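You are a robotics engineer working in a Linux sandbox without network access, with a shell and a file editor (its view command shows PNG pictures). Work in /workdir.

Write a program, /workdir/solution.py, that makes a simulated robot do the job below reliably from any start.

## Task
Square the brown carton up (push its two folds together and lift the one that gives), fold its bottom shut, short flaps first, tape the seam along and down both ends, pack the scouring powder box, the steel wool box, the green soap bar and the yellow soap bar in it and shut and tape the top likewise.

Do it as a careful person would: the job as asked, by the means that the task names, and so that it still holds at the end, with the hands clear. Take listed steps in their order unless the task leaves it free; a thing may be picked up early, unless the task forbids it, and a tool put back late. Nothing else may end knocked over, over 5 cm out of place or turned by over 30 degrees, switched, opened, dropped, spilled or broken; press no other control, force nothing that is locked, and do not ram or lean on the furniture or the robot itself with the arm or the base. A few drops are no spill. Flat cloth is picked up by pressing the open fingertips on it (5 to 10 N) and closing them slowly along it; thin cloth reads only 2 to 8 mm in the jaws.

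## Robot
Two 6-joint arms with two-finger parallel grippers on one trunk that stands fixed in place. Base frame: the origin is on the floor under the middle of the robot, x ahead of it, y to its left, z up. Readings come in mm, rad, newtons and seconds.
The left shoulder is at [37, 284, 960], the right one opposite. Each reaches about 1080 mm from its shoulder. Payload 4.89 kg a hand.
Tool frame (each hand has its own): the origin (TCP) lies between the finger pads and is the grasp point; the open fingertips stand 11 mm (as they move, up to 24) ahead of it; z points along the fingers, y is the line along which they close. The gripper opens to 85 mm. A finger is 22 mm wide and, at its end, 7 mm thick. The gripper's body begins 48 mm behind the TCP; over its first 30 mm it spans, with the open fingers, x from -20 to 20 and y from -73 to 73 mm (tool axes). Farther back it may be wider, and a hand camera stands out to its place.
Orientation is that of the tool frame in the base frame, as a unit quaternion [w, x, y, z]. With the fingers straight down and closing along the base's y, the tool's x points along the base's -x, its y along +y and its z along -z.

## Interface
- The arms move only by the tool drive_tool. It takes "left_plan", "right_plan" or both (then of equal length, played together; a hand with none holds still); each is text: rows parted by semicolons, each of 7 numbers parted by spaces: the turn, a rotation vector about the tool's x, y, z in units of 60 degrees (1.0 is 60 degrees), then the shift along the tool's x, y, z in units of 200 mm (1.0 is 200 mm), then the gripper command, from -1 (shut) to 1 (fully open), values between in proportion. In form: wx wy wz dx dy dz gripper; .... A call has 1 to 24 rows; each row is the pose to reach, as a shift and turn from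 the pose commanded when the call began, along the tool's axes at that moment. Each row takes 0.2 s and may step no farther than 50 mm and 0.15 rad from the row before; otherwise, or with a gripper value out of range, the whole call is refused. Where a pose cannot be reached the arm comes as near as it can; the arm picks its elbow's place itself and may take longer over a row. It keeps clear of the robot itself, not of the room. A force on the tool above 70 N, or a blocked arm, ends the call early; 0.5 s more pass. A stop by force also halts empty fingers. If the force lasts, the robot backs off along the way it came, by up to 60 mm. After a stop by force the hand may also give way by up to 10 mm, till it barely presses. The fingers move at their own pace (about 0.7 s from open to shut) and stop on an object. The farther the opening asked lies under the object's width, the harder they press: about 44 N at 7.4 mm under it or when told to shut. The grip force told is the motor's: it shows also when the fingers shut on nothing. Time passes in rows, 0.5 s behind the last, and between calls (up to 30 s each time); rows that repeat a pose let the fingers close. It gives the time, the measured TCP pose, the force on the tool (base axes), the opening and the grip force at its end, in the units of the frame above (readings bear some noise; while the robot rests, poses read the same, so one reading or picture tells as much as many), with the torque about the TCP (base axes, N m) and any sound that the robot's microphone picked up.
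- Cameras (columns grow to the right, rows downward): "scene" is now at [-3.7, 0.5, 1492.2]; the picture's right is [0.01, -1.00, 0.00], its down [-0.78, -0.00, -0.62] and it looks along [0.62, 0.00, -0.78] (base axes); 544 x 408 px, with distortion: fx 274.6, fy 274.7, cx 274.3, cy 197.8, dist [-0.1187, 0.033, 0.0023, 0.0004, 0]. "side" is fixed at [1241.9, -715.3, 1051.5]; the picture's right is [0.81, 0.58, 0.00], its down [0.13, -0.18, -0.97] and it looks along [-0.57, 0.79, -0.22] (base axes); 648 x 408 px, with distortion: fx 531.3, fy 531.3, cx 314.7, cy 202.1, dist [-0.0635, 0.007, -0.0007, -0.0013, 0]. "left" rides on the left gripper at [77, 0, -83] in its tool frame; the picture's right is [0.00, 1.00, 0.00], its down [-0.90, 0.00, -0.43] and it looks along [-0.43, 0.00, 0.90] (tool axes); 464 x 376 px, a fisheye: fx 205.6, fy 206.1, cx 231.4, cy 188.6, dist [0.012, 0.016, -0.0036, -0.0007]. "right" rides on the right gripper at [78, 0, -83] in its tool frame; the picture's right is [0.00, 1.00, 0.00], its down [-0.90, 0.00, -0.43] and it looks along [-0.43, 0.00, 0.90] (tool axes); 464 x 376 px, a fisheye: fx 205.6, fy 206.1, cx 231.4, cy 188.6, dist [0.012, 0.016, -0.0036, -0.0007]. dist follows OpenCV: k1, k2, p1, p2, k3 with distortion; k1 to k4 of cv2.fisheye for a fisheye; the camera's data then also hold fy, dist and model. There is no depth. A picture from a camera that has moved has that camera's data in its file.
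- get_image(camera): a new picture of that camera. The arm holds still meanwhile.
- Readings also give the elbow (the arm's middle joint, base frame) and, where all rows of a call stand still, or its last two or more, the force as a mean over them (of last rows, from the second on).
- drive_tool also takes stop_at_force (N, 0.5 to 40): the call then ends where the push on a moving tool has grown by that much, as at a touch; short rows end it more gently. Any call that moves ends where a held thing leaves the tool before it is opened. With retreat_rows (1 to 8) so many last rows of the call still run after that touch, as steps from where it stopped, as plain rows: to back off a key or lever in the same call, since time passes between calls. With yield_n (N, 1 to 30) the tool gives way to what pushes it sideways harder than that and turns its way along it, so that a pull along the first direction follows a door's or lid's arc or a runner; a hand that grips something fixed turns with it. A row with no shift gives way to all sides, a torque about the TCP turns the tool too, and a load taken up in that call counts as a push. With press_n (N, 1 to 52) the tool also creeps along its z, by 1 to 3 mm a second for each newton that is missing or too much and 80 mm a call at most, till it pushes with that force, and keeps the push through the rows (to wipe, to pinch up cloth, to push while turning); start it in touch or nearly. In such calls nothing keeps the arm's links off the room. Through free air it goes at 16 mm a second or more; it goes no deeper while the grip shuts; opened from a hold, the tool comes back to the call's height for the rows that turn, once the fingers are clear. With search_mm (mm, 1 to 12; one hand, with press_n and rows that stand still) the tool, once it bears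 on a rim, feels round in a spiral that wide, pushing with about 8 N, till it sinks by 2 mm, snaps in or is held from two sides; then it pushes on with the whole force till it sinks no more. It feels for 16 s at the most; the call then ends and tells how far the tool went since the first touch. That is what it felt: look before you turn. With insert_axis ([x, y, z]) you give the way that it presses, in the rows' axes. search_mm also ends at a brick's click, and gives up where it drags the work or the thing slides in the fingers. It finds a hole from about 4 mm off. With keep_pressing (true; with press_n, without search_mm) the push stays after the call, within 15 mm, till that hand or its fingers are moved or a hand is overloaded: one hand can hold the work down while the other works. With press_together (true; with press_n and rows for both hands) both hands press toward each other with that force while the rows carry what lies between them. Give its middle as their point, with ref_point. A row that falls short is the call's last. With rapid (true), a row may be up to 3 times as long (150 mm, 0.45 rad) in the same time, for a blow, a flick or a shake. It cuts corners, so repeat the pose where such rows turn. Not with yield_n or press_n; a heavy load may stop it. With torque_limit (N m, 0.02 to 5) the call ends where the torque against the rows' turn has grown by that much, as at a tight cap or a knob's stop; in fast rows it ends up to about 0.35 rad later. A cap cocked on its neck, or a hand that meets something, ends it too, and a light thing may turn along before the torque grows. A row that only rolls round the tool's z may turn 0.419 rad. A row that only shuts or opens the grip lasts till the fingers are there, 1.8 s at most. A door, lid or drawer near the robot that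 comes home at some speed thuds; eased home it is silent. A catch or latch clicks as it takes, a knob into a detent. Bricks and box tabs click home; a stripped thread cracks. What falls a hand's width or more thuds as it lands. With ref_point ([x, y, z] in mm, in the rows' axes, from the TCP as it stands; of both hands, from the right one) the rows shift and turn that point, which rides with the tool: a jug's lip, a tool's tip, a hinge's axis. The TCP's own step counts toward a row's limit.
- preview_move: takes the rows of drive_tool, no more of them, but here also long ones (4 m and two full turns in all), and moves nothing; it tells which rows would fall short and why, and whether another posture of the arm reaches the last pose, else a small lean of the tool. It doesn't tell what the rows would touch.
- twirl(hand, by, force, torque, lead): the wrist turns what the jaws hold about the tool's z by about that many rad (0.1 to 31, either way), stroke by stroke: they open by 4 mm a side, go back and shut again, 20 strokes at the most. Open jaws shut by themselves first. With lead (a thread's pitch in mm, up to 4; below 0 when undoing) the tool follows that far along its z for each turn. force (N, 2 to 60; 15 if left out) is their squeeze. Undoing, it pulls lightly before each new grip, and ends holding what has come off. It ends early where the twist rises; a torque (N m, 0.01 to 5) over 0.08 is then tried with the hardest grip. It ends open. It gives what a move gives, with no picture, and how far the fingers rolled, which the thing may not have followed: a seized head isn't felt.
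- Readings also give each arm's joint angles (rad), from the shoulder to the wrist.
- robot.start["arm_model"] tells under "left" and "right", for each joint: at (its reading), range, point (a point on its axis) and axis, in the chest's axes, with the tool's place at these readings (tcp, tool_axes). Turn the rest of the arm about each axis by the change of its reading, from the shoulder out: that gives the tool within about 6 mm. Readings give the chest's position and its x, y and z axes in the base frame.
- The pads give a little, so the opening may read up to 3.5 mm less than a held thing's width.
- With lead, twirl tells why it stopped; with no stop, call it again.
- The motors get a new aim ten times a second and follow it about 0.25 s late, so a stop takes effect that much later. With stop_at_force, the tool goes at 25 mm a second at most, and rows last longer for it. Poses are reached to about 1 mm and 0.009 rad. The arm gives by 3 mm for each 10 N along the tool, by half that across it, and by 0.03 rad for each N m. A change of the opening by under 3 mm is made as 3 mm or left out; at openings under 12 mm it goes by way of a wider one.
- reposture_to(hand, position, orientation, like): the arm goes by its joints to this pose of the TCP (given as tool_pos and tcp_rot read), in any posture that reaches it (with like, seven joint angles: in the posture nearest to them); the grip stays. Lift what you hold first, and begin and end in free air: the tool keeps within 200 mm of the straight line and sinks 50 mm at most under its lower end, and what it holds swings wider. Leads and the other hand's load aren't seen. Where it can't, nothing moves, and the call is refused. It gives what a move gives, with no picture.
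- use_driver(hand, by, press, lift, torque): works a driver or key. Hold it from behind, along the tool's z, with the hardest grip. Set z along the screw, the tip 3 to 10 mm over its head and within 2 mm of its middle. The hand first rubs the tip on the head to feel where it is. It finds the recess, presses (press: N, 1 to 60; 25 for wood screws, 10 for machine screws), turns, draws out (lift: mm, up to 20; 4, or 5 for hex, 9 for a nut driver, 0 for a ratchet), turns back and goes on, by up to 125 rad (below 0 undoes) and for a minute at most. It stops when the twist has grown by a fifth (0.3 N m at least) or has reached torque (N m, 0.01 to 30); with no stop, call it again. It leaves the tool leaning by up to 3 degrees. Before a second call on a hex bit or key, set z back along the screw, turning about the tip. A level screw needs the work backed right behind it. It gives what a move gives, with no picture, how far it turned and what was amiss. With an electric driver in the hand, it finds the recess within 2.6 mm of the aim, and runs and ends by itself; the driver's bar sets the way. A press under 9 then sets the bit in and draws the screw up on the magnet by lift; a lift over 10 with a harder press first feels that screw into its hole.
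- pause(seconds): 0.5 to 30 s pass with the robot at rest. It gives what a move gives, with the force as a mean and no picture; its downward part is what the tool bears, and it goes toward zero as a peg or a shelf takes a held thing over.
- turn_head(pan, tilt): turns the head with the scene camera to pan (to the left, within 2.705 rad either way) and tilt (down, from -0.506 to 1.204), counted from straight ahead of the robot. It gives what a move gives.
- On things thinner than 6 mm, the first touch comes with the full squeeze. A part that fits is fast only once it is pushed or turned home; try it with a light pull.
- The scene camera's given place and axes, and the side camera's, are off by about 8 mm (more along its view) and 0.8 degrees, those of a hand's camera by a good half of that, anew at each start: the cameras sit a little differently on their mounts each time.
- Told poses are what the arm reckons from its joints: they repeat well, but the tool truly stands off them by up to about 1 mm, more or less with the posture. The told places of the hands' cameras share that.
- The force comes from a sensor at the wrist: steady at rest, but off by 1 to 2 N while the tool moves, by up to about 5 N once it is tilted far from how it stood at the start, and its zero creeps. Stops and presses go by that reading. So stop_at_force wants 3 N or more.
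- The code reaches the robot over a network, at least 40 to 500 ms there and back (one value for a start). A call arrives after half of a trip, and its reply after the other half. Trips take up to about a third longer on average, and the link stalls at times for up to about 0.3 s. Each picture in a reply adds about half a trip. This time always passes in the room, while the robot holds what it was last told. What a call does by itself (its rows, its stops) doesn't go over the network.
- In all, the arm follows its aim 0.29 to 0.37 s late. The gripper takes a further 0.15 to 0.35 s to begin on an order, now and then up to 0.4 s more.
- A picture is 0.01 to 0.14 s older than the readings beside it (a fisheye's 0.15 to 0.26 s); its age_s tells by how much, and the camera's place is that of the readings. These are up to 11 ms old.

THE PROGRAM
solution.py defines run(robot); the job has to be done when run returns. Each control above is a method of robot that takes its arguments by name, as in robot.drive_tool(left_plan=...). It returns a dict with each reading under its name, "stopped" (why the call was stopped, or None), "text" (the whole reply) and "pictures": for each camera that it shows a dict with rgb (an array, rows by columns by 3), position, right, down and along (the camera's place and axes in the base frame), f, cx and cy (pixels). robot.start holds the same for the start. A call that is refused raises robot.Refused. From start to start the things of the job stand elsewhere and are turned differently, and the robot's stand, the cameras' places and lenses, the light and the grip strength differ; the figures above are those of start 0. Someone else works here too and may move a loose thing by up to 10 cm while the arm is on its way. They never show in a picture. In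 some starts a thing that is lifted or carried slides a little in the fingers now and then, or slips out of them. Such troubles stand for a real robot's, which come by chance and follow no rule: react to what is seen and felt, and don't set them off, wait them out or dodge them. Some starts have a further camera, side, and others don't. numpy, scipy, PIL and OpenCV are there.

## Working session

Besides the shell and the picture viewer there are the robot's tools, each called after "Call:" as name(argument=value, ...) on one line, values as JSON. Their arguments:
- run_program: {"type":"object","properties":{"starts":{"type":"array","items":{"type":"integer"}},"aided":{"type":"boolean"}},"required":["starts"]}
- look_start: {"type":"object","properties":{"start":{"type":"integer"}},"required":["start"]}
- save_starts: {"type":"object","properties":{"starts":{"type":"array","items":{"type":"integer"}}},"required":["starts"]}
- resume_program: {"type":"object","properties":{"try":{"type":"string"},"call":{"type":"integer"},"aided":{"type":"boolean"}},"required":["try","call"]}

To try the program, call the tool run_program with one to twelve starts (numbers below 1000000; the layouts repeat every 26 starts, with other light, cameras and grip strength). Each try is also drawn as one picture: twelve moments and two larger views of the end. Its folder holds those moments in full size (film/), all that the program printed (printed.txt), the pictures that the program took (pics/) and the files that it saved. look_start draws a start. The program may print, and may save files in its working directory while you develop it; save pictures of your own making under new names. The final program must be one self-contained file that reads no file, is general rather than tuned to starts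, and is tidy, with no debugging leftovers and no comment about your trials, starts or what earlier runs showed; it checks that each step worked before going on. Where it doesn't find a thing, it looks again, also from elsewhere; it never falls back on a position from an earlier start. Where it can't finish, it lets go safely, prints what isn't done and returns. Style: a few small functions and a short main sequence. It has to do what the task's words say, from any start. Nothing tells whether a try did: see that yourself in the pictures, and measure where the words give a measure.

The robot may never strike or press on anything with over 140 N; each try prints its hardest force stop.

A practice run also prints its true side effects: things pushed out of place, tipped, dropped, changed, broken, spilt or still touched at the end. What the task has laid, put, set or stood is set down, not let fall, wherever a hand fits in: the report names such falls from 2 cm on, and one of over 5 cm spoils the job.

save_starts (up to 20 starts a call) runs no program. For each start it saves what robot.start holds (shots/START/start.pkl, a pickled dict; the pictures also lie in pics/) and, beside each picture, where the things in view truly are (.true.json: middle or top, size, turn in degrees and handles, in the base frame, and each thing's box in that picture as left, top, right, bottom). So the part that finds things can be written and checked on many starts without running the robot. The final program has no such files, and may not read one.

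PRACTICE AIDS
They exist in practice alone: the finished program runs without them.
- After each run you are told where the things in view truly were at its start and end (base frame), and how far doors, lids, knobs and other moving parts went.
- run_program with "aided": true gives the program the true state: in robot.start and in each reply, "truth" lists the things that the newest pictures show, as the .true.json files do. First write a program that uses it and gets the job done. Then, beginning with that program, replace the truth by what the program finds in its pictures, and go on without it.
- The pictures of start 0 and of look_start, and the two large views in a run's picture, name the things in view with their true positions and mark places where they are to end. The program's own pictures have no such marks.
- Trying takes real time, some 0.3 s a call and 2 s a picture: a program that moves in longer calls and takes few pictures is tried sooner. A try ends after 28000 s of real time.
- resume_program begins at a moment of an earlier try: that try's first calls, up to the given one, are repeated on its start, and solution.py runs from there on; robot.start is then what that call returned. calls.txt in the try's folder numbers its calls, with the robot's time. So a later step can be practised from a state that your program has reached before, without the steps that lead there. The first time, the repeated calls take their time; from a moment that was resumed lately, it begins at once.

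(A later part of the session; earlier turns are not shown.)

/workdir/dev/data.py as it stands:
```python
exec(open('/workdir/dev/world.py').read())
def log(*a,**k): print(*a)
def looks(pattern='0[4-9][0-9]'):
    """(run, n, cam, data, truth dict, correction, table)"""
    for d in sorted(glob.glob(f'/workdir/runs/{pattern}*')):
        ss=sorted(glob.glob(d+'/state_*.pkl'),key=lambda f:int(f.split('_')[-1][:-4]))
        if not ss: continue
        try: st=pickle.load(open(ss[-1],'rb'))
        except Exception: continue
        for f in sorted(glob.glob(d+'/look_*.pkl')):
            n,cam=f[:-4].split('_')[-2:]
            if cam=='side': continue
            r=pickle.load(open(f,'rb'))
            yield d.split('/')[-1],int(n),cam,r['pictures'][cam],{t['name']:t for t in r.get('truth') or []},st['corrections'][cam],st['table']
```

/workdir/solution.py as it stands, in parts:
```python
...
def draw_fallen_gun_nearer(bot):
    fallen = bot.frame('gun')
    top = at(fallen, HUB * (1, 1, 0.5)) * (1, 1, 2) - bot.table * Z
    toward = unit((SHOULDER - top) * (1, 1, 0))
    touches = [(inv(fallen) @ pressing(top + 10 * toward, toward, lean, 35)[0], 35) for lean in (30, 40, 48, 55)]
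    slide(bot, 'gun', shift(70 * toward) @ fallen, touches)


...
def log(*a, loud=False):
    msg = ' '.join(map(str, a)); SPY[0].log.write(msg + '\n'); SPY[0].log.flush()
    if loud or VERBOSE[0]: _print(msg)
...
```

```bash
cd /workdir && cat src/j_gun.py src/j_seal.py src/k_pack.py src/z_main.py; cat mk.py
```

```text
# ---------------------------------------------------------------- taking things up, and handling the tape gun


def take(bot, side, name, grasp, widths, squeeze, spheres):
    """Lowers a hand onto a thing, grips it across one of its widths and lifts it."""
    frame = bot.frame(name)
    play_freely(bot, frame, [{side: (grasp, None)}])
    if not any(abs(bot.grip(side, width - squeeze) - width) < 5 and bot.squeezes(side) for width in widths):
        raise Trouble(f'the {name} is not between the fingers')
    bot.loads[side] = Load(name, frame, grasp, spheres)
    del bot.solids[name]
    bot.move({side: shift(50 * Z) @ bot.aim[side]}, pace=10)


def put_back(bot, side):
    """Sets what a hand holds down in its frame."""
    name, frame, grasp, _ = bot.loads[side]
    bot.travel(side, shift(40 * Z) @ frame @ grasp)
    bot.move({side: shift(-10 * Z) @ frame @ grasp}, stop_at_force=8)
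    del bot.loads[side]
    bot.grip(side, bot.width(side) + 25)
    bot.back_off(side)
    bot.note(name, frame)


def draw_fallen_gun_nearer(bot):
    fallen = bot.frame('gun')
    top = at(fallen, HUB * (1, 1, 0.5)) * (1, 1, 2) - bot.table * Z
    toward = unit((SHOULDER - top) * (1, 1, 0))
    touches = [(inv(fallen) @ pressing(top + 10 * toward, toward, lean, 35)[0], 35) for lean in (30, 40, 48, 55)]
    slide(bot, 'gun', shift(70 * toward) @ fallen, touches)


def roll_gun_over(bot):
    """Gives a fallen gun a quarter turn: from lying plate up onto its edge, or from there onto its plate."""
    fallen = bot.frame('gun')
    if fallen[2, 2] < -0.5:
        grasps, width, leaned = PLATE_GRASPS, 58, turn(Y, 12) @ turn(X, -96)
    else:
        grasps, width = ROLL_GRASPS, 52
        leaned = turn(X, -58 * fallen[2, 1]) @ inv(level(*fallen[:3, 3], yaw_of(fallen))) @ fallen
    margins = least([ease(bot, R, shift(up * Z) @ fallen @ grasps, 85, ['gun']) for up in (0, 50)])
    if margins.max() < -10:
        return draw_fallen_gun_nearer(bot)
    grasp = grasps[np.argmax(np.minimum(margins, 15) - 20 * ((fallen + leaned) @ grasps)[:, 2, 2])]
    take_stances(bot, fallen, {R: (grasp, 85)}, up=50)
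    take(bot, R, 'gun', grasp, [width], width, gun_load(grasp))
    bot.loads[R] = bot.loads[R]._replace(frame=laying_place(bot, [grounded(leaned) @ grasp]) @ grounded(leaned))
    put_back(bot, R)


def look_for_fallen_gun(bot):
    for within in (500, 150):
        *_, (pictures, _) = views(bot, [R], middle(bot, 'gun'), 300)
        score, frame = find_fallen_gun(pictures, bot.table, middle(bot, 'gun'), within)
        if score < 0.4:
            raise Trouble('the gun is not to be seen')
        bot.note('gun', frame)
    return frame


def locate_gun(bot):
    """Finds the gun anew. After a mishap it is looked for farther off and on any side, and laid on its plate."""
    for _ in range(6):
        if not bot.failures or look_for_fallen_gun(bot)[2, 2] > 0.5:
            return locate(bot, ['gun'], 300)
        roll_gun_over(bot)
    raise Trouble('the tape gun does not come to lie on its plate')


def bring_gun_in_reach(bot):
    locate_gun(bot)
    if bot.gun_home is None:
        bot.gun_home = bot.frame('gun')
    for _ in range(4):
        goal = gun_place(bot)
        if close(bot.frame('gun'), goal, 10, 5):
            return
        slide(bot, 'gun', goal, GUN_TOUCHES)
        locate(bot, ['gun'], 300)


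def take_gun(bot):
    bring_gun_in_reach(bot)
    take_stances(bot, bot.frame('gun'), {R: (GRASP, 50)}, up=50)
    confirm(bot, 'gun', R)
    take_stances(bot, bot.frame('gun'), {R: (GRASP, 50)}, up=45)
    take(bot, R, 'gun', GRASP, [22], 22, gun_load(GRASP))


def gun_in_hand(bot):
    """Where the gun sits in the fingers, as the pose of the tool in the gun's frame."""
    def grasp(slide, sag, droop):
        return inv(shift(slide, 0, sag) @ turn(Y, droop, GRASP[:3, 3])) @ GRASP

    picture = bot.look(R)
    score, numbers = best_fit([picture], lambda *numbers: [at(bot.tool(R) @ inv(grasp(*numbers)), f) for f in GUN],
                              np.zeros(3), (4, 2, 4), RED, pitch=4)
    if score < 0.3:
        raise Trouble('the tape gun is not to be seen in the hand')
    return grasp(*numbers)


def put_gun_down(bot):
    if R in bot.loads:
        put_back(bot, R)
    locate_gun(bot)


def return_gun(bot):
    """Slides the tape gun back to where it lay at first, in stages that let the fingers stand wide apart on it."""
    locate_gun(bot)
    hub = at(bot.gun_home, HUB)
    goal = shift(25 * unit((SHOULDER * MIRROR[L if hub[1] > 0 else R] - hub) * (1, 1, 0))) @ bot.gun_home
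    for _ in range(7):
        now = bot.frame('gun')
        if close(now, bot.gun_home, 38 + 2 * bot.failures, 25):
            return
        stage = max((between(now, goal, share) for share in (1, 0.7, 0.45)),
                    key=lambda frame: best_touch(bot, 'gun', [now, frame], GUN_TOUCHES)[1][1])
        slide(bot, 'gun', stage, GUN_TOUCHES)
        locate(bot, ['gun'], 300)
    raise Trouble('the tape gun is not back in its place')


# ---------------------------------------------------------------- folding and taping


def rim_frame(bot):
    """The frame of the carton's upper rim, with x pointing away from the robot."""
    frame = bot.frame('carton')
    return level(*frame[:3, 3] + 50.5 * Z, (yaw_of(frame) + 90) % 180 - 90)


def push_flap(bot, side, outward, start, opening):
    """Folds a long flap from outside and stays on it."""
    rim = rim_frame(bot)
    take_stances(bot, rim @ shift(25 * outward), {side: folding(outward, 0, 55, opening)})
    beats = [{side: folding(outward, angle, 55, opening)} for angle in np.linspace(start, 96, 10)]
    play(bot, rim, beats, pace=8, hold=2)


def fold_flaps(bot):
    """Folds the short flaps and holds them down while the first long flap is folded over them."""
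    locate_carton(bot)
    rim = rim_frame(bot)
    take_stances(bot, rim, folding_short_flaps(-25), up=65)
    play_freely(bot, rim, [folding_short_flaps(-25)])
    play(bot, rim, [folding_short_flaps(angle) for angle in np.linspace(-10, 97, 16)], hold=2)
    if (bot.tool(L) - bot.aim[L])[2, 3] > 14:
        raise Trouble('the short flap does not fold down')
    step_over = [hooking_flap(angle, reach) for angle, reach in ((70, 40), (45, 40), (45, 63), (62, 65), (78, 67))]
    play(bot, rim, [{R: stance} for stance in (*step_over, spanning_flaps(-7))], pace=8)
    bot.back_off(L)
    take_stances(bot, rim @ shift(-45, 0, 20), {L: pinching_flap(0)})
    play_freely(bot, rim, [{L: pinching_flap(0), R: spanning_flaps(-7)}])
    if not 1 < bot.grip(L, 0) < 8:
        raise Trouble('the long flap is not between the fingers')
    play_freely(bot, rim, [{L: pinching_flap(angle)} for angle in range(5, 56, 5)], force=18)
    bot.grip(L, 40)
    bot.move({L: rim @ shift(-50, 0, 10) @ pinching_flap(40)[0]})
    push_flap(bot, L, Y, 10, 60)
    bot.holding_down.add(L)
    bot.rise(R, 100)


def hold_flaps(bot, stance, depth):
    """The left hand presses the long flaps down in a stance; where it stands otherwise, it steps over."""
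    rim, (above, opening) = rim_frame(bot), stance(55)
    if not close(bot.aim[L], rim @ stance(0)[0], 25, 10):
        bot.rise(L, 30)
        bot.move({L: rim @ shift(8 * Y) @ above}, {L: opening})
    play(bot, rim, [{L: stance(-depth)}], pace=12, hold=1)
    bot.holding_down.add(L)


def shut_flaps(bot, extent):
    """Folds the second long flap; the left hand then holds both long flaps down."""
    rim = rim_frame(bot)
    play(bot, rim, [{L: folding(Y, 100, 55, 60)}])
    push_flap(bot, R, -Y, 0, 40)
    hold_flaps(bot, straddling_seam, 4)
    bot.back_off(R)
    bot.note('carton', bot.frame('carton'), [extent])


def roll(bot, poses, way, force, give):
    """Rolls the gun through poses, pressed along a way with a force; it gives by so many mm a newton."""
    bot.move({R: shift(-8 * way) @ poses[0]}, pace=15, hold=3)
    free, width, depth, bot.sounds = bot.force(R), bot.width(R), -3, ''
    for T in poses:
        for _ in range(8):
            bot.move({R: shift(depth * way) @ T}, pace=12, hold=2)
            bearable = np.interp(bot.width(R) - width, [0.6, 1.2, 3], [1, 0.7, 0.5])  # less as the jaws get pried
            lack = bearable * force + 0.3 * bot.failures - (free - bot.force(R)) @ way
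            depth += give * lack
            if lack < 0.15 * force:
                break
        if lack > 0.4 * force:
            raise Trouble('the roller does not bear on the carton')
    if not bot.failures and bot.sounds.count('rip') < 0.5 * len(poses):
        raise Trouble('no tape comes off the roll')
    return depth


def check_tape(bot):
    """Looks whether tape, whose colour or gloss differs from the card's beside it, covers the seam."""
    lanes = at(rim_frame(bot), [[(x, y, 2) for x in range(-95, 96, 10)] for y in (-12, 12, -38, 38)])
    for pictures, share in views(bot, [L], lanes.mean((0, 1)), 300):
        seam, beside = np.stack([picture.colours(lanes) + 0.01 for picture in pictures], 1).reshape(2, 2, -1, 20, 3)
        covered = abs(np.log(seam.sum(0) / beside.sum(0))) > 0.08
        if covered.any((0, 2)).mean() > 0.85 * share:
            return
    raise Trouble('the tape does not cover the seam')


def tape_seam(bot):
    """Lays one strip up the far end, along the seam and down the near end, and cuts it there."""
    def gun(*places):
        return [rim @ rolling(*place)[0] @ inv(GRASP) @ grasp for place in places]

    locate_carton(bot)
    rim, grasp = rim_frame(bot), GRASP
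    take_gun(bot)
    hold_flaps(bot, straddling_seam, 7)
    bot.travel(R, *gun((150, -43, 93)))
    grasp = gun_in_hand(bot)
    depth = roll(bot, gun(*[(132, z, 93) for z in (-43, -31, -19, -7)]), -rim[:3, 0], 5.5, 1)
    rim = rim @ shift(np.clip(18 - depth, -8, 8) * X)
    bot.move({R: gun((126, 3, 93), (127, 15, 93), (118, 21, 93))}, pace=8)
    roll(bot, gun(*[(x, 14, 90) for x in (104, 82, 60)]), -Z, 8, 0.4)
    hold_flaps(bot, beside_seam, 6)
    roll(bot, gun(*[(x, 14, np.interp(x, [-104, 60], [50, 90])) for x in np.linspace(60, -104, 6)]), -Z, 8, 0.4)
    bot.move({R: gun((-112, 15, 50), (-125, 15, 40), (-132, 3, 30))}, pace=20)
    depth = roll(bot, gun(*[(-128, z, 25) for z in (-7, -19, -31, -42)]), rim[:3, 0], 5.5, 0.8)
    for pitch in (40, 48, 52, 56, 60):
        if not bot.sounds.endswith('snap'):
            bot.move({R: gun((depth - 129, -39, pitch))}, pace=6)
    bot.move({R: gun((-170, -30, 54))}, pace=15)
    bot.holding_down.clear()
    bot.back_off(L)
    check_tape(bot)


# ---------------------------------------------------------------- packing

# The goods go in two stacks on the carton's middle line: distance along it, and height over the table.
SLOTS = dict(zip(GOODS, ((47, 8), (-56, 8), (49, 46), (-53, 44))))
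WALLS = ([((x, -95, -103), (x + 30, 95, 76)) for x in (-140, 110)]
         + [((-114, y, -103), (114, y + 4, 76)) for y in (-99, 95)])


def slot_of(bot, name):
    along, height = SLOTS[name]
    return rim_frame(bot) @ shift(along, 0, height - 103)


def best_grasp(bot, name, sides):
    """The hand and the grasp for a good, and whether it goes into its slot turned round."""
    options = list(itertools.product(range(-18, 19, 6), range(-35, 36, 5), (0, 180), (0, 180), (-6, 0, 6)))
    grasps = np.array([turn(Z, flip) @ shift(along, 0, 10) @ pressing((0, 0, 0), X, lean, 55)[0]
                       for along, lean, flip, _, _ in options])
    turns = np.array([turn(Z, sum(option[3:])) for option in options])
    stations = ([(shift(up * Z) @ bot.frame(name), 'walls') for up in (0, 70)]
                + [(shift(up * Z) @ slot_of(bot, name) @ turns, 'carton') for up in (0, 100, 200)])
    bot.note('walls', rim_frame(bot), WALLS)
    margins = [least([ease(bot, side, frame @ grasps, 65, [name, left_out]) for frame, left_out in stations])
               for side in sides]
    del bot.solids['walls']
    merits = np.minimum(margins, 12) + np.divide(margins, 4) - abs(np.array(options)) @ (0.15, 0.05, 0, 0, 0.5)
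    merits[bot.failures % len(sides)] += 4 * bot.failures  # further tries favour each hand in turn
    hand, best = divmod(merits.argmax(), len(options))
    return sides[hand], grasps[best], turns[best]


def take_good(bot, name):
    """Picks a good up; gives the hand, and the pose of its tool in the frame of the good's slot."""
    length, width, height = GOODS[name][1]
    locate(bot, [name], 300)
    side, grasp, _ = best_grasp(bot, name, (L, R))
    take_stances(bot, bot.frame(name), {side: (grasp, width + 20)}, up=70)
    confirm(bot, name, side)
    side, grasp, turned = best_grasp(bot, name, [side])
    take_stances(bot, bot.frame(name), {side: (grasp, width + 20)}, up=45)
    spheres = np.c_[at(inv(grasp), [(x * (length / 2 - 22), 0, height / 2) for x in (-1, 1)]), [35, 35]]
    take(bot, side, name, grasp, np.arange(width, height - 3, -3.1), 2.5, spheres)
    return side, turned @ grasp


def lower_good(bot, side, name, grasp):
    """Lowers a good into its slot, a little farther along where it meets an edge; gives where it came to rest."""
    slot = slot_of(bot, name)
    for outward in (0, 7, -7, 14):
        place = slot @ shift(np.sign(SLOTS[name][0]) * outward * X)
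        bot.move({side: shift(((bot.aim[side] - place @ grasp)[2, 3] + 5) * Z) @ place @ grasp})
        bot.move({side: shift(-15 * Z) @ place @ grasp}, stop_at_force=4)
        if close(bot.aim[side], place @ grasp, 12, 10):
            return place
        bot.rise(side, 8)
    raise Trouble(f'the {name} does not go down into the carton')


def seen_in_slot(bot, name, picture):
    place = slot_of(bot, name)[:3, 3]
    return find_good(name, [picture], place[2] - TRAY_FLOOR, place, 45)[0] > 0.52 - 0.04 * bot.failures


def packed_already(bot, name):
    """Whether a good that left the hand over the carton lies in its slot."""
    place = slot_of(bot, name)[:3, 3]
    return (norm((middle(bot, name) - place)[:2]) < 70
            and seen_in_slot(bot, name, look_at(bot, (L, R)[bot.failures % 2], place, 330, 0, slant=0)))


def pack(bot, name):
    locate_carton(bot)
    if packed_already(bot, name):
        return
    carton, over = bot.frame('carton'), shift((205 - SLOTS[name][1]) * Z)
    side, grasp = take_good(bot, name)
    bot.travel(side, over @ slot_of(bot, name) @ grasp)
    locate_carton(bot)
    if close(bot.frame('carton'), carton, 20, 6):  # it has not been moved, and was better seen with empty hands
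        bot.note('carton', carton, [OPEN_BOX])
    bot.park(OTHER[side])
    slot = lower_good(bot, side, name, grasp)
    del bot.loads[side]
    bot.note(name, slot)
    bot.grip(side, bot.width(side) + 10)
    bot.move({side: over @ slot @ grasp}, pace=25)
    bot.idle.add(side)
    if not seen_in_slot(bot, name, bot.look(side)):
        raise Trouble(f'the {name} does not lie in the carton')


# ---------------------------------------------------------------- the job

STEPS = [('look round', survey),
         ('lay the flat carton ready', lay_carton_ready),
         ('draw the tape gun nearer', bring_gun_in_reach),
         ('square the carton up', square_carton),
         ('turn its bottom up', stand_carton, UPSIDE_DOWN, 177),
         ('bring the tape gun in reach', bring_gun_in_reach),
         ('fold the bottom flaps', fold_flaps),
         ('shut the bottom', shut_flaps, OPEN_BOX),
         ('tape the bottom', tape_seam),
         ('put the tape gun down', put_gun_down),
         ('turn the carton upright', stand_carton, np.eye(4), 103),
         *[('pack the ' + name, pack, name) for name in GOODS],
         ('bring the tape gun in reach again', bring_gun_in_reach),
         ('fold the top flaps', fold_flaps),
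         ('shut the top', shut_flaps, SHUT_BOX),
         ('tape the top', tape_seam),
         ('put the tape gun down again', put_gun_down),
         ('slide the tape gun back', return_gun),
         ('clear the hands', Bot.park, L, R)]


def withdraw(bot):
    """Draws the hands back from their work, except one that holds flaps down."""
    for side in {L, R} - bot.idle - bot.holding_down:
        with contextlib.suppress(Trouble):
            if side not in bot.loads:
                bot.grip(side, max(bot.width(side) + 8, 40))
            bot.back_off(side, by=25)
            bot.rise(side, max(0, bot.table + 230 - bot.aim[side][2, 3]))
        bot.idle.add(side)
    for side in list(bot.loads):
        put_back(bot, side)


def perform(bot, step, *arguments):
    """Does a step, and tries it again where it does not work."""
    for bot.failures in range(5):
        try:
            return step(bot, *arguments)
        except Trouble:
            if bot.failures == 4:
                raise
            withdraw(bot)


def let_go(bot):
    bot.holding_down.clear()
    with contextlib.suppress(Trouble):
        withdraw(bot)
        bot.park(L, R)


def run(robot):
    bot = Bot(robot)
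    for done, (_, *step) in enumerate(STEPS):
        try:
            perform(bot, *step)
        except Exception as trouble:
            let_go(bot)
            print(f'Stopped, since {trouble}. Not done:', '; '.join(name for name, *_ in STEPS[done:]))
            return
    print('The carton is packed and taped shut.')
#!/usr/bin/env python3
# usage: mk.py [-v] [last] [run first]
import sys,glob,base64,pickle,py_compile
a=[x for x in sys.argv[1:] if x!='-v']; last=int(a[0]) if a else 99; st=''; first=0
if len(a)>1:
    d=sorted(glob.glob(f'/workdir/runs/{a[1]}*'))[0]; first=int(a[2]); b=open(f'{d}/state_{first}.pkl','rb').read(); st=base64.b64encode(b).decode(); print('resume',d.split('/')[-1],'call',pickle.loads(b)['calls'])
s=''.join(open(f).read() for f in sorted(glob.glob('/workdir/src/*.py'))+['/workdir/dev/dbg.py','/workdir/dev/main.py'])
open('/workdir/solution.py','w').write(s+f'FIRST,LAST,STATE={first%100},{last},{st!r}\nVERBOSE[0]={"-v" in sys.argv}\n'); py_compile.compile('/workdir/solution.py',doraise=True)
```

```bash
cd /workdir && for r in 071_start95 071_start85; do echo == $r; grep -n -i -B6 -A10 "trouble\|retry" runs/$r/log.txt | cut -c1-220 | head -60; done; ls runs/071_start95 | head -40; cat dev/main.py
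```

```text
== 071_start95
354-#280 t=796 | r3 [481 129 774] F[-1.2  0.3 -0.1] w46.4  
355-#281 t=798 | r3 [481 129 774] F[-1.4  0.3 -0.1] w43.2  
356-#282 t=799 | r3 [481 129 774] F[-1.2  0.3  0.3] w40.3  
357-#283 t=801 | r3 [481 129 774] F[-1.4  0.5 -0.1] w37.1  
358-#284 t=802 | r3 [481 129 774] F[-1.2  0.4  0. ] w34.6  
359-#285 t=804 | r3 [481 129 774] F[-1.1  0.1 -0.4] w31.4  
360:   RETRY 285 the steel wool box is not between the fingers
361-#286 t=806 | l3 [ 440  330 1090] F[0.  0.6 1.1] w85.1  
362-#287 t=807 | l1 [ 429  337 1111] F[-0.3  0.9  1. ] w85.1  
363-#288 t=808 | l1 [ 429  337 1111] F[-0.1  0.7  0.9] w85.1  
364-#289 t=810 | r3 [481 129 774] F[-0.9  0.9  0.1] w40.3  
365-#290 t=811 | r1 [481 138 798] F[-1.2  0.3 -0.2] w40.3  
366-#291 t=813 | r4 [482 138 970] F[-0.8  0.7 -0.7] w40.3  
367-#292 t=818 | r18 [ 472 -421 1090] F[ 1.3  1.3 -0.1] w40.3  
368-#293 t=824 | l12 [ 722  131 1118] F[-0.2 -0.3  0.6] w85.1  
369-#294 look left
370-#295 t=828 | r12 [ 652  -10 1125] F[ 0.2  0.6 -0.3] w85.1  
== 071_start85
353-#282 t=775 | r15 [470  96 850] F[ 0.2 -0.3 -0.2] w75.2  
354-#283 look right
355-   find steel wool box 0.57 (474 89 90.0) 
356-   best_grasp right x6 lean-20
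357-#284 t=777 | r1 [474  95 825] F[ 0.5  0.2 -0.5] w75.2  
358-#285 t=779 | r2 [473  95 800] F[-0.3  0.   0.2] w75.6 touch 
359:   RETRY 285 a hand met something where it should move freely
360-#286 t=781 | r3 [473  96 800] F[-0.1 -0.4 -0.4] w84.4  
361-#287 t=782 | r1 [474 105 824] F[-0.4 -0.5 -1.1] w84.4  
362-#288 t=783 | r4 [474 105 975] F[-0.6  0.2 -0.6] w84.4  
363-#289 t=785 | l3 [ 440  329 1090] F[-0.3  1.2  1. ] w85.1  
364-#290 t=786 | l1 [ 429  337 1111] F[-0.4  0.3  1.2] w85.1  
365-#291 t=786 | l1 [ 428  337 1111] F[0.  0.3 1.3] w85.1  
366-#292 t=791 | r17 [ 470 -419 1091] F[-0.3  1.6  0. ] w84.4  
367-#293 t=796 | l11 [ 728   61 1103] F[-0.8  0.1 -0.1] w85.1  
368-#294 look left
369-#295 t=799 | r9 [ 651 -119 1131] F[-0.1  0.1 -0.2] w84.4  
calls.txt
carton_055.pkl
carton_072.pkl
carton_076.pkl
carton_086.pkl
carton_096.pkl
carton_110.pkl
carton_136.pkl
carton_221.pkl
carton_231.pkl
carton_241.pkl
carton_245.pkl
carton_260.pkl
carton_270.pkl
carton_296.pkl
carton_312.pkl
carton_322.pkl
carton_335.pkl
carton_345.pkl
carton_358.pkl
carton_370.pkl
carton_396.pkl
film
film.png
log.txt
look_004_left.pkl
look_005_right.pkl
look_006_scene.pkl
look_007_left.pkl
look_008_right.pkl
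look_014_left.pkl
look_016_left.pkl
look_023_left.pkl
look_031_right.pkl
look_033_left.pkl
look_040_left.pkl
look_042_right.pkl
look_053_left.pkl
look_055_right.pkl
look_070_left.pkl
import base64, traceback
class NP(pickle.Pickler): pass
def xy(F): return '(%.0f %.0f %.1f)' % (F[0, 3], F[1, 3], yaw_of(F))
def true_carton():
    g = lambda n: TRUTH.get('brown carton' + n)
    f, b, l, r = (g(n) for n in ('', ' back wall', ' left wall', ' right wall'))
    cs = [np.add(p['centre'], q['centre']) / 2 for p, q in ((f, b), (l, r)) if p and q]
    return np.mean(cs, 0) if cs else None, (l or r or {}).get('now')
def angles():
    return ' '.join('%s=%.0f' % (''.join(w[:2] for w in n.split()[2:4]), t['now']) for n, t in sorted(TRUTH.items()) if 'now' in t and abs(t['now']) > 2 and 'flap' in n)
def log(*a, loud=False):
    msg = ' '.join(map(str, a)); SPY[0].log.write(msg + '\n'); SPY[0].log.flush()
    if loud or VERBOSE[0]: _print(msg)
SPY = [None]
def wrap_finder(name, f):
    def g(*a):
        sc, F = f(*a); e = ''
        t = TRUTH.get({'tray': 'blue tray', 'gun': 'red tape gun', 'flat carton': 'brown carton'}.get(name, name))
        if t:
            D = inv(level(*t['centre'], t['yaw']) @ shift(-110 * (name == 'flat carton'), 0, 0)) @ F
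            e = 'e(%.0f %.0f %.1f)' % (D[0, 3], D[1, 3], (yaw_of(D) + 45) % 90 - 45)
        log('   find', name, '%.2f' % sc, xy(F), e); return sc, F
    return g
for _n in FINDERS: FINDERS[_n] = (wrap_finder(_n, FINDERS[_n][0]),) + FINDERS[_n][1:]
_fc = find_carton
def find_carton(*a):
    r = _fc(*a); c, an = true_carton()
    if r[0] < BEST.get(SPY[0].n, -1) + 0.005: return r
    BEST[SPY[0].n] = r[0]
    pickle.dump(([(p.data, p.eye) for p in a[0]], a[1:], r, dict(TRUTH)), open('carton_%03d.pkl' % SPY[0].n, 'wb'))
    log('   carton %.2f' % r[0], r[1][:3, 3].round(), 'corner %.1f' % r[2], an, 'e', None if c is None else (r[1][:3, 3] - c).round(), angles()); return r
BEST = {}
def frozen(bot): return {**{a: b for a, b in bot.__dict__.items() if a not in ('robot', 'reply')}, 'loads': {a: tuple(b) for a, b in bot.loads.items()}}
def run(robot):
    bot = Bot(Spy(robot)); SPY[0] = bot.robot
    if STATE: bot.__dict__.update(pickle.loads(base64.b64decode(STATE))); bot.robot.n = bot.calls; bot.loads = {a: Load(*b) for a, b in bot.loads.items()}
    for k, (name, step, *arguments) in enumerate(STEPS):
        if k < FIRST: continue
        bot.calls = bot.robot.n
        pickle.dump(frozen(bot), open('state_%d.pkl' % k, 'wb'))
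        log('STEP', k, name, 'call', bot.calls, 't=%.0f' % bot.reply['time'])
        if k > LAST: return
        if hasattr(bot, 'slip'):
            def step(bot, *a, real=step):
                if not hasattr(bot, 'slip'): return real(bot, *a)
                bot.loads = {}; bot.aim = {s: bot.tool(s) for s in (L, R)}; bot.opening = {s: min(85, bot.width(s)) for s in (L, R)}
                for s in bot.holding_down: bot.aim[s] = shift(-4 * Z) @ bot.aim[s]; bot.opening[s] = 75
                bot.note('gun', level(*bot.slip, bot.table, 90)); del bot.slip; raise Trouble('slip')
        try: PERFORM(bot, step, *arguments)
        except Trouble as t:
            log('FAILED step', k, name, 'call', bot.robot.n, t, traceback.format_exc().splitlines()[-5].strip()[:100], loud=True); return
    log('ALL DONE t=%.0f' % bot.reply['time'], loud=True)
    bot.calls = bot.robot.n
    pickle.dump(frozen(bot), open('state_%d.pkl' % len(STEPS), 'wb'))
PERFORM = globals().get('perform') or (lambda bot, step, *a: step(bot, *a))

import sys
def _wrap(name, tell):
    f = globals()[name]
    def g(*a, **k):
        r = f(*a, **k); log('  ', name, tell(r, *a)); return r
    globals()[name] = g
_wrap('roll', lambda r, bot, *a: '%s depth %.1f' % (bot.sounds, r))
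_wrap('gun_in_hand', lambda r, *a: np.round(gap(r, GRASP), 1))
_wrap('best_grasp', lambda r, *a: '%s x%.0f lean%.0f' % (r[0], r[1][0, 3], np.degrees(np.arcsin(r[1][0, 2]))))
_wrap('find_good', lambda r, *a: '%.2f' % r[0])
_wrap('check_tape', lambda r, bot: bot.sounds)
_wrap('lower_good', lambda r, bot, side, name, grasp: '%.1f' % (bot.aim[side] - r @ grasp)[2, 3])
_withdraw = withdraw
def withdraw(bot):
    log('   RETRY', bot.robot.n, sys.exc_info()[1], loud=True); _withdraw(bot)
_wrap('find_fallen_gun', lambda r, *a: '%.2f %s %s %s' % (r[0], at(r[1], (0, 0, 29)).round(), Rotation.from_matrix(r[1][:3, :3]).as_euler('ZYX', degrees=True).round(), [TRUTH.get('red tape gun', {}).get(k) for k in ('centre', 'yaw', 'tilt')]))
_wrap('laying_place', lambda r, bot, poses: '%s %s' % (xy(r), np.ravel(gun_margins(bot, R, poses, r[None])).round()))
```

```bash
cd /workdir && cat tmp/t6.py; cat dev/sim.py; cat dev/show.py; cat dev/mkstate.py
```

```text
exec(open('/workdir/dev/sim.py').read())
import time
for run,k,c,e in (('064_start71',8,(978,-361),(107,-21.5,-90)),('064_start68',18,(1029,-343),(120,-1,180)),('064_start73',8,(1090,-210),(155,-21.5,-90))):
    bot=dry(state(run,k)); fallen(bot,c,*e); bot.aim[R]=PARKED[R]; bot.w=58 if e[2]==180 else 51; print(run); t=time.time()
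    try: roll_gun_over(bot)
    except Trouble as t_: print('  TROUBLE',t_)
    print(time.time()-t)
exec(open('/workdir/dev/data.py').read())
np.set_printoptions(precision=0,suppress=True)
def dry(bot):
    def move(paths,openings=(),**k):
        bot.opening.update(openings)
        for s,p in paths.items():
            for T in np.reshape(p,(-1,4,4)): bot.aim[s]=T
            if k: print('     mv',[ '%.0f'%joints_for(s,T)[1] for T in np.reshape(p,(-1,4,4))],T[:3,3],why(bot,s,T,50,['gun'],lim=15))
    bot.move=move; bot.grip=lambda s,o:bot.w
    return bot
def fallen(bot,c,yaw,pitch,roll):
    T=turn(Z,yaw)@grounded(turn(Y,pitch)@turn(X,roll)); p=at(T,(0,0,29)); return bot.note('gun',shift(c[0]-p[0],c[1]-p[1],bot.table)@T)
_lp=laying_place
def laying_place(bot,poses):
    r=_lp(bot,poses); print('   lay',xy(r),np.ravel(gun_margins(bot, R, poses, r[None]))); return r
import sys; sys.path.insert(0,'/workdir/dev')
from util import *
# usage: show.py run cols scale sel...   sel: cam:idx (idx python index or slice)
run=sys.argv[1]
if run=='last': run=sorted(glob.glob('/workdir/runs/*'))[-1]
else: run=sorted(glob.glob(f'/workdir/runs/{run}*'))[-1]
ims=[]
for s in sys.argv[4:]:
    cam,idx=s.split(':',1); crop=None
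    if '@' in idx: idx,crop=idx.split('@'); crop=list(map(int,crop.split(',')))
    fs=sorted(glob.glob(f'{run}/film/*.png')) if cam=='film' else sorted(glob.glob(f'{run}/pics/*_{cam}.png'),key=lambda f:int(f.split('/')[-1].split('_')[0]))
    r=eval(f'fs[{idx}]'); r=r if isinstance(r,list) else [r]
    for f in r:
        im=np.array(Image.open(f).convert('RGB'))
        if crop: im=im[crop[1]:crop[3],crop[0]:crop[2]].copy()
        im=cv2.resize(im,None,fx=float(sys.argv[3]),fy=float(sys.argv[3]),interpolation=cv2.INTER_AREA if float(sys.argv[3])<1 else cv2.INTER_CUBIC)
        cv2.putText(im,f.split('/')[-1][:-4],(3,12),0,0.4,(0,255,255),1); ims.append(im)
sheet(ims,int(sys.argv[2]),'/workdir/tmp/a.png')
# mkstate.py run step call x y : state after a gun slip, saved as state_<step>.pkl in runs/<run>/slip
exec(open('/workdir/dev/data.py').read())
import sys
run,k,call,x,y=sys.argv[1],*map(int,sys.argv[2:])
d=glob.glob(f'/workdir/runs/{run}*')[0]; s=pickle.load(open(f'{d}/state_{k}.pkl','rb'))
s['calls']=call; s['slip']=(x,y); pickle.dump(s,open(f'{d}/state_{100+k}.pkl','wb'))
```

```bash
cd /workdir && sed -n 340,354p runs/071_start95/log.txt | cut -c1-200; sed -n 371,395p runs/071_start95/log.txt | cut -c1-200; echo; sed -n 344,356p runs/071_start85/log.txt | cut -c1-200; sed -n 370,392p runs/071_start85/log.txt | cut -c1-200; head -c 1500 runs/071_start85/calls.txt; cat dev/dbg.py
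```

```text
   carton 0.79 [715.  33. 790.] corner 90.2 None e None 
#271 t=776 | l4 [453 140 966] F[-0.2  0.3  0.4] w85.1  
#272 look left
   find steel wool box 0.62 (481 120 89.4) 
   best_grasp right x6 lean-20
#273 t=780 | l6 [ 440  330 1090] F[-0.3  0.9  0.9] w85.1  
#274 t=785 | r17 [480 126 844] F[-0.5  0.9  0.3] w75.2  
#275 look right
   find steel wool box 0.52 (482 124 88.2) 
   best_grasp right x6 lean-20
#276 t=788 | r1 [481 129 819] F[-1.7  0.8  0. ] w75.2  
#277 t=790 | r2 [481 129 774] F[-0.9  0.  -0.3] w75.2  
#278 t=792 | r3 [481 129 774] F[-1.5  0.3 -0.1] w52.5  
#279 t=794 | r3 [481 129 774] F[-1.2  0.3 -0.1] w49.3  
#280 t=796 | r3 [481 129 774] F[-1.2  0.3 -0.1] w46.4  
#296 look right
   carton 0.83 [715.  35. 790.] corner 86.7 None e None 
#297 t=834 | r12 [ 472 -421 1090] F[0.6 1.  0.4] w85.1  
#298 t=836 | l8 [454 144 966] F[0.1 0.2 0.4] w85.1  
#299 look left
   find steel wool box 0.84 (396 133 88.1) 
   best_grasp right x6 lean-20
#300 t=840 | l6 [ 440  330 1090] F[0.1 0.7 0.8] w85.1  
#301 t=847 | r18 [395 138 844] F[-0.7  0.9  0.1] w75.2  
#302 look right
   find steel wool box 0.52 (395 137 89.5) 
   best_grasp right x6 lean-20
#303 t=850 | r1 [394 142 820] F[-0.8  1.   0.1] w75.2  
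#304 t=853 | r2 [394 142 774] F[-1.1  1.5  0.4] w75.2  
#305 t=855 | r3 [394 142 774] F[-1.   1.5  0.6] w54.7g4  
#306 t=857 | r6 [394 142 824] F[-1.2  1.2 -0.7] w54.7g4  
#307 t=865 | r24 [480  34 956] F[-1.   0.8 -0.9] w54.7g4  
#308 t=871 | r24 [660  50 987] F[-0.3  0.3 -1.2] w54.7g4  
#309 t=872 | r1 [670  57 975] F[ 0.3 -0.4 -0.5] w54.7g4  
#310 t=875 | l6 [ 566  122 1080] F[-0.5  0.8  1.3] w85.1  
#311 look left
#312 look right
   carton 0.67 [712.  35. 790.] corner 88.3 None e None 
   carton 0.68 [712.  35. 790.] corner 89.0 None e None 
#313 t=880 | l6 [ 441  330 1090] F[-0.4  1.   0.8] w85.1  

#276 look left
#277 t=764 | r7 [ 651 -123 1132] F[-0.4  0.1 -0.8] w85.1  
#278 look right
   carton 0.74 [719. -85. 797.] corner 88.8 None e None 
#279 t=768 | l5 [442 111 974] F[-0.3  0.4  0.8] w85.1  
#280 look left
   find steel wool box 0.71 (470 89 92.4) 
   best_grasp right x6 lean-20
#281 t=771 | l7 [ 440  329 1090] F[-0.5  0.4  1.9] w85.1  
#282 t=775 | r15 [470  96 850] F[ 0.2 -0.3 -0.2] w75.2  
#283 look right
   find steel wool box 0.57 (474 89 90.0) 
   best_grasp right x6 lean-20
#296 look right
   carton 0.82 [721. -85. 797.] corner 89.3 None e None 
#297 t=803 | l8 [448 111 973] F[-0.4 -0.5  0.9] w85.1  
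#298 look left
   find steel wool box 0.72 (413 93 91.5) 
   best_grasp right x6 lean-20
#299 t=806 | l7 [ 440  330 1090] F[-0.5 -0.2  1.4] w85.1  
#300 t=811 | r16 [414 100 850] F[-0.5 -0.2 -0.5] w75.6  
#301 look right
   find steel wool box 0.59 (416 97 92.8) 
   best_grasp right x6 lean-20
#302 t=812 | r1 [416 103 825] F[ 0.  -0.9 -0.2] w75.2  
#303 t=815 | r2 [416 103 780] F[-0.2  0.  -0.2] w75.2  
#304 t=817 | r3 [416 103 780] F[-0.2 -0.1  0. ] w54.7g5  
#305 t=819 | r6 [415 103 830] F[ 0.1  0.1 -1. ] w54.7g4  
#306 t=827 | r24 [584  51 985] F[-0.1  0.8 -1. ] w54.7g4  
#307 t=830 | r12 [678 -61 981] F[ 0.2  1.1 -0.7] w54.7g4  
#308 t=833 | l9 [ 583   20 1087] F[-0.6  1.   1.5] w85.1  
#309 look left
#310 look right
   carton 0.61 [723. -88. 797.] corner 88.9 None e None 
#311 t=837 | l9 [ 440  330 1090] F[0.3 0.9 1.5] w85.1  
#312 t=838 | r1 [677 -61 986] F[ 0.3  0.8 -1.5] w54.7g4  
1 1.2 s drive_tool
2 3.0 s drive_tool
3 4.2 s turn_head
4 4.3 s get_image
5 4.9 s get_image
6 5.5 s get_image
7 5.7 s get_image
8 5.9 s get_image
9 18.0 s drive_tool
10 20.4 s drive_tool
11 21.6 s drive_tool
12 25.4 s drive_tool
13 36.5 s drive_tool
14 36.6 s get_image
15 40.7 s drive_tool
16 40.8 s get_image
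17 47.7 s drive_tool
18 53.4 s drive_tool
19 54.4 s drive_tool
20 56.1 s drive_tool
21 57.1 s drive_tool
22 61.3 s drive_tool
23 62.3 s drive_tool
24 65.5 s drive_tool
25 65.6 s get_image
26 69.6 s drive_tool
27 71.3 s drive_tool
28 72.3 s drive_tool
29 74.1 s drive_tool
30 75.0 s drive_tool
31 78.2 s drive_tool
32 78.3 s get_image
33 81.3 s drive_tool
34 81.4 s get_image
35 84.8 s drive_tool
36 86.6 s drive_tool
37 87.6 s drive_tool
38 90.2 s drive_tool
39 91.2 s drive_tool
40 93.0 s drive_tool
41 93.1 s get_image
42 96.3 s drive_tool
43 96.4 s get_image
44 103.7 s drive_tool
45 106.9 s drive_tool
46 108.5 s drive_tool
47 109.5 s drive_tool
48 111.5 s drive_tool
49 115.2 s drive_tool
50 119.4 s drive_tool
51 121.6 s drive_tool
52 122.8 s drive_tool
53 128.0 s drive_tool
54 128.1 s get_image
55 131.6 s drive_tool
56 131.7 s get_image
57 137.7 s drive_tool
58 143.2 s drive_tool
59 147.2 s drive_tool
60 148.9 s drive_tool
61 150.2 s drive_tool
62 151.2 s drive_tool
63 156.8 s drive_tool
64 161.0 s drive_tool
65 166.6 s drive_tool
66 170.7 s drive_tool
67 176.3 s drive_tool
68 180.5 s drive_tool
69 181.7 s drive_tool
70 185.7 s drive_tool
71 190.9 s drive_tool
72 191.0 s ge# ---- development aids (not part of the final program)
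import pickle, time
np.set_printoptions(precision=1, suppress=True, linewidth=200)
TRUTH = {}
VERBOSE = [True]
class Spy:
    def __init__(self, robot):
        self.r = robot; self.start = robot.start; self.Refused = robot.Refused; self.n = 0; self.log = open('log.txt', 'w'); self.note(robot.start)
    def note(self, r):
        if 'pictures' not in r or not r['pictures']: TRUTH.clear()
        for t in r.get('truth') or []: TRUTH[t['name']] = t
    def __getattr__(self, name):
        def call(**k):
            r = getattr(self.r, name)(**k); self.n += 1; self.note(r)
            if name == 'get_image':
                pickle.dump({a: b for a, b in r.items()}, open('look_%03d_%s.pkl' % (self.n, k['camera']), 'wb'))
                self.log.write('#%d look %s\n' % (self.n, k['camera']))
            if name == 'drive_tool':
                msg = '#%d t=%.0f' % (self.n, r['time'])
                for s in ('left', 'right'):
                    if s + '_plan' in k or np.linalg.norm(r[s + '_wrist_force']) > 5:
                        msg += ' | %s%s %s F%s w%.1f%s' % (s[0], k.get(s + '_plan', '').count(';') + 1 if s + '_plan' in k else '-', np.round(r[s + '_tool_pos']).astype(int), np.array(r[s + '_wrist_force']), r[s + '_gripper_width'], 'g%.0f' % r[s + '_gripper_force'] if r[s + '_gripper_force'] > 3 else '')
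                st = r['stopped'] or ''
                msg += ' ' + ('touch' if 'was asked' in st else st[:90]) + ' ' + r.get('heard', '') + ''.join(' %s: %s' % (a[:25], str(b)[:150]) for a, b in r.items() if 'out of reach' in a)
                self.log.write(msg + '\n')
                if VERBOSE[0]: _print(msg)
            self.log.flush()
            return r
        return call
_print = print
def state(bot, cams=('side',), show=('brown carton',)):
    TRUTH.clear()
    for c in cams: bot.robot.get_image(camera=c)
    out = []
    for n, t in sorted(TRUTH.items()):
        if 'now' in t and abs(t['now']) > 0.5: out.append('%s=%.0f' % (''.join(w[:2] for w in n.split()[2:4]), t['now']))
        elif n in show: out.append('%s %s y%s t%s' % (n[-10:], t['centre'], t['yaw'], t['tilt']))
    print('   STATE', ' '.join(out))
def floor(bot, z):
    bot.table = z; bot.solids['table'] = [(shift(0, 0, z), (200, -2000, -500), (2000, 2000, 0))]
def heading(az, tilt): return np.array([sind(tilt) * cosd(az), sind(tilt) * sind(az), -cosd(tilt)])
```

```bash
cd /workdir && cat dev/data.py; timeout 500 python3 tmp/t6.py
```

```text
exec(open('/workdir/dev/world.py').read())
def log(*a,**k): print(*a)
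def looks(pattern='0[4-9][0-9]'):
    """(run, n, cam, data, truth dict, correction, table)"""
    for d in sorted(glob.glob(f'/workdir/runs/{pattern}*')):
        ss=sorted(glob.glob(d+'/state_*.pkl'),key=lambda f:int(f.split('_')[-1][:-4]))
        if not ss: continue
        try: st=pickle.load(open(ss[-1],'rb'))
        except Exception: continue
        for f in sorted(glob.glob(d+'/look_*.pkl')):
            n,cam=f[:-4].split('_')[-2:]
            if cam=='side': continue
            r=pickle.load(open(f,'rb'))
            yield d.split('/')[-1],int(n),cam,r['pictures'][cam],{t['name']:t for t in r.get('truth') or []},st['corrections'][cam],st['table']
064_start71
     mv ['18'] [ 969. -324.  830.] sl18
  TROUBLE the gun is not between the fingers
0.019675016403198242
064_start68
     mv ['26'] [1038. -374.  798.] sl26
  TROUBLE the gun is not between the fingers
0.01693129539489746
064_start73
     mv ['30'] [1038. -197.  848.] sl30
  TROUBLE the right hand found nothing to press on
0.019239187240600586
```

```bash
cd /workdir && grep -n "RETRY\|FAILED\|STEP 8\|left the\|held" runs/064_start73/log.txt | cut -c1-250; ls runs/064_start73/*.pkl | grep state; grep -n -B3 -A3 "held thing" runs/064_start73/log.txt | cut -c1-250
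```

```text
180:#138 t=401 | l1 [717 -80 960] F[0.6 0.6 0.4] w59.9 | r- [ 694 -140  941] F[-1.1  0.1  5.1] w40.7 stopped in row 1 (left hand): the held thing left the tool; the commanded pose is now the  
185:STEP 8 tape the bottom call 142 t=408
228:#179 t=475 | l1 [636 -89 953] F[ 0.3 -0.2 -0.2] w74.4 stopped in row 1 (left hand): the held thing left the tool; the commanded pose is now the  
258:#207 t=521 | l2 [736 -16 974] F[ 0.8 -0.8 -1.6] w52.5 stopped in row 2 (left hand): the held thing left the tool; the commanded pose is now the  
458:#359 t=994 | l1 [709 -81 886] F[1.4 0.3 0.7] w59.9 | r- [ 682 -141  867] F[-1.6 -2.2  4.5] w40.3 stopped in row 1 (left hand): the held thing left the tool; the commanded pose is now the  
505:#399 t=1063 | l1 [634 -81 879] F[0.3 0.7 0.2] w74.4 stopped in row 1 (left hand): the held thing left the tool; the commanded pose is now the  
533:#425 t=1106 | l2 [740 -18 901] F[ 0.3  0.3 -0.4] w59.9 stopped in row 2 (left hand): the held thing left the tool; the commanded pose is now the  
561:   RETRY 447 stopped in row 1 (right hand): the arm was blocked (forearm on something outside); the commanded pose is now the measured one
573:   RETRY 457 stopped in row 1 (right hand): the arm was blocked (forearm on something outside); the commanded pose is now the measured one
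582:   RETRY 464 stopped in row 1 (right hand): the arm was blocked (forearm on something outside); the commanded pose is now the measured one
591:FAILED step 20 slide the tape gun back call 471 stopped in row 1 (right hand): the arm was blocked (forearm on something outside); the commanded pose is now the measured one if not bot.move({side: shift(-within * Z) @ bot.aim[side]}, stop_at_forc
runs/064_start73/state_0.pkl
runs/064_start73/state_1.pkl
runs/064_start73/state_10.pkl
runs/064_start73/state_11.pkl
runs/064_start73/state_12.pkl
runs/064_start73/state_13.pkl
runs/064_start73/state_14.pkl
runs/064_start73/state_15.pkl
runs/064_start73/state_16.pkl
runs/064_start73/state_17.pkl
runs/064_start73/state_18.pkl
runs/064_start73/state_19.pkl
runs/064_start73/state_2.pkl
runs/064_start73/state_20.pkl
runs/064_start73/state_3.pkl
runs/064_start73/state_4.pkl
runs/064_start73/state_5.pkl
runs/064_start73/state_6.pkl
runs/064_start73/state_7.pkl
runs/064_start73/state_8.pkl
runs/064_start73/state_9.pkl
177-#135 t=390 | l1 [718 -80 936] F[ 1.5  0.6 14.2] w61.4  
178-#136 t=394 | l- [718 -80 936] F[ 2.  -0.2 13. ] w62.2g4 | r6 [ 659 -225  986] F[ 0.4 -0.4  1.2] w40.3  
179-#137 t=400 | l- [718 -79 936] F[ 2.4  4.3 11.9] w62.2g4 | r24 [ 694 -142  938] F[-0.8 -4.4  8.6] w40.7  
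180:#138 t=401 | l1 [717 -80 960] F[0.6 0.6 0.4] w59.9 | r- [ 694 -140  941] F[-1.1  0.1  5.1] w40.7 stopped in row 1 (left hand): the held thing left the tool; the commanded pose is now the  
181-#139 t=402 | l1 [718 -80 959] F[0.  0.5 0.8] w59.9 | r- [ 694 -140  941] F[-0.7 -0.6  5. ] w40.7  
182-#140 t=405 | l12 [644 -77 986] F[0.  0.2 1.4] w75.1 | r- [ 694 -140  941] F[-0.6  0.7  5.3] w40.7  
183-#141 t=407 | l6 [642 -84 932] F[ 2.1  0.6 12.6] w78.1g4  
--
225-#177 t=472 | l- [637 -89 931] F[ 4.3 -0.9 15. ] w77.7g5 | r3 [ 802 -149 1111] F[ 1.9 -0.1  6.2] w21.8g21  
226-#178 t=473 | l- [637 -89 931] F[ 4.1 -1.  15.1] w77.7g5 | r4 [ 782 -142 1111] F[ 2.2 -0.1  5.8] w21.8g22  rip
227-   roll ripriprip depth 0.9
228:#179 t=475 | l1 [636 -89 953] F[ 0.3 -0.2 -0.2] w74.4 stopped in row 1 (left hand): the held thing left the tool; the commanded pose is now the  
229-#180 t=476 | l1 [636 -89 954] F[-0.5  0.2  0.3] w74.4  
230-#181 t=479 | l12 [726 -45 989] F[-0.1 -0.4 -0.4] w60.3  
231-#182 t=482 | l7 [724 -52 936] F[-1.   1.8 14.9] w62.2g3  
--
255-#204 t=517 | l- [724 -52 936] F[-0.1  0.8 14.6] w61.4g3 | r9 [ 469  -28 1016] F[-0.8  0.3 -2.5] w22.9g21  
256-#205 t=518 | l- [724 -52 936] F[-0.2  0.9 14.7] w61.4g3 | r5 [ 489  -36 1032] F[-1.2  1.1 -2.1] w22.9g21  snap
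257-#206 t=520 | l- [724 -52 936] F[ 0.2  0.7 14.1] w61.4g3 | r3 [ 458  -24 1050] F[ 0.2  0.6 -2.9] w22.9g21  
258:#207 t=521 | l2 [736 -16 974] F[ 0.8 -0.8 -1.6] w52.5 stopped in row 2 (left hand): the held thing left the tool; the commanded pose is now the  
259-#208 t=522 | l1 [736 -16 974] F[ 0.9 -0.7 -1.1] w60.3  
260-#209 t=524 | l10 [ 675  -90 1123] F[0.7 0.2 0. ] w85.1  
261-#210 look left
--
455-#356 t=982 | l1 [710 -80 862] F[ 1.6  3.  11.7] w61.4  
456-#357 t=987 | l- [710 -80 862] F[ 1.7  2.6 11.6] w62.2g4 | r7 [ 644 -224  913] F[ 0.5 -0.8  0.2] w40.0  
457-#358 t=993 | l- [710 -80 862] F[ 1.9  3.1 11.3] w61.4g3 | r24 [ 682 -141  864] F[-1.1 -4.7  7.4] w40.3  
458:#359 t=994 | l1 [709 -81 886] F[1.4 0.3 0.7] w59.9 | r- [ 682 -141  867] F[-1.6 -2.2  4.5] w40.3 stopped in row 1 (left hand): the held thing left the tool; the commanded pose is now the  
459-#360 t=995 | l1 [709 -81 885] F[ 1.2 -0.3  1.6] w59.9  
460-#361 t=998 | l12 [636 -74 911] F[0.6 0.6 0.2] w75.1 | r- [ 682 -141  867] F[-1.3 -1.6  4.6] w40.3  
461-#362 t=1000 | l6 [634 -81 858] F[ 0.9  2.2 10.6] w78.1g4  
--
502-#397 t=1060 | l- [634 -82 856] F[-2.2  2.4 13. ] w78.4g5 | r4 [ 801 -159 1037] F[ 1.1 -0.7  4.2] w21.8g21  rip
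503-#398 t=1062 | l- [634 -82 856] F[-2.5  2.2 12.8] w78.4g5 | r4 [ 781 -150 1037] F[ 1.6 -0.2  4.1] w21.8g20  rip
504-   roll ripriprip depth 3.0
505:#399 t=1063 | l1 [634 -81 879] F[0.3 0.7 0.2] w74.4 stopped in row 1 (left hand): the held thing left the tool; the commanded pose is now the  
506-#400 t=1064 | l1 [634 -81 880] F[-0.2  0.4 -0.3] w74.4  
507-#401 t=1067 | l12 [727 -46 916] F[ 0.  -0.5 -0.1] w60.3  
508-#402 t=1070 | l7 [724 -52 862] F[ 0.2  3.1 14.9] w62.2g4  
--
530-#422 t=1102 | l- [724 -52 862] F[ 0.8  3.2 15.3] w62.2g4 | r9 [476 -10 944] F[-0.8  0.  -3.4] w22.6g20  
531-#423 t=1104 | l- [724 -52 862] F[ 1.   2.6 14.8] w62.2g4 | r5 [495 -19 960] F[-1.4  0.6 -2.8] w22.6g20  snap
532-#424 t=1105 | l- [724 -52 862] F[ 0.9  2.9 15.2] w62.2g4 | r3 [467  -6 978] F[-0.3 -0.2 -3.1] w22.6g21  
533:#425 t=1106 | l2 [740 -18 901] F[ 0.3  0.3 -0.4] w59.9 stopped in row 2 (left hand): the held thing left the tool; the commanded pose is now the  
534-#426 t=1107 | l1 [740 -17 901] F[ 0.4 -0.3 -0.9] w59.9  
535-#427 t=1110 | l11 [ 671  -88 1048] F[ 1.4  0.7 -0.1] w84.7  
536-#428 look left
```

```bash
cd /workdir && ls runs/064_start71/state_10[0-9].pkl runs/064_start68/state_11[0-9].pkl; ./mk.py 8 064_start71 108 && cat >> solution.py <<'E'
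_rgo = roll_gun_over
ONCE = [1]
def roll_gun_over(bot):
    if ONCE: ONCE.pop(); log('DRAW', loud=True); return draw_fallen_gun_nearer(bot)
    return _rgo(bot)
E
```

```text
runs/064_start68/state_118.pkl
runs/064_start71/state_108.pkl
resume 064_start71 call 145
```

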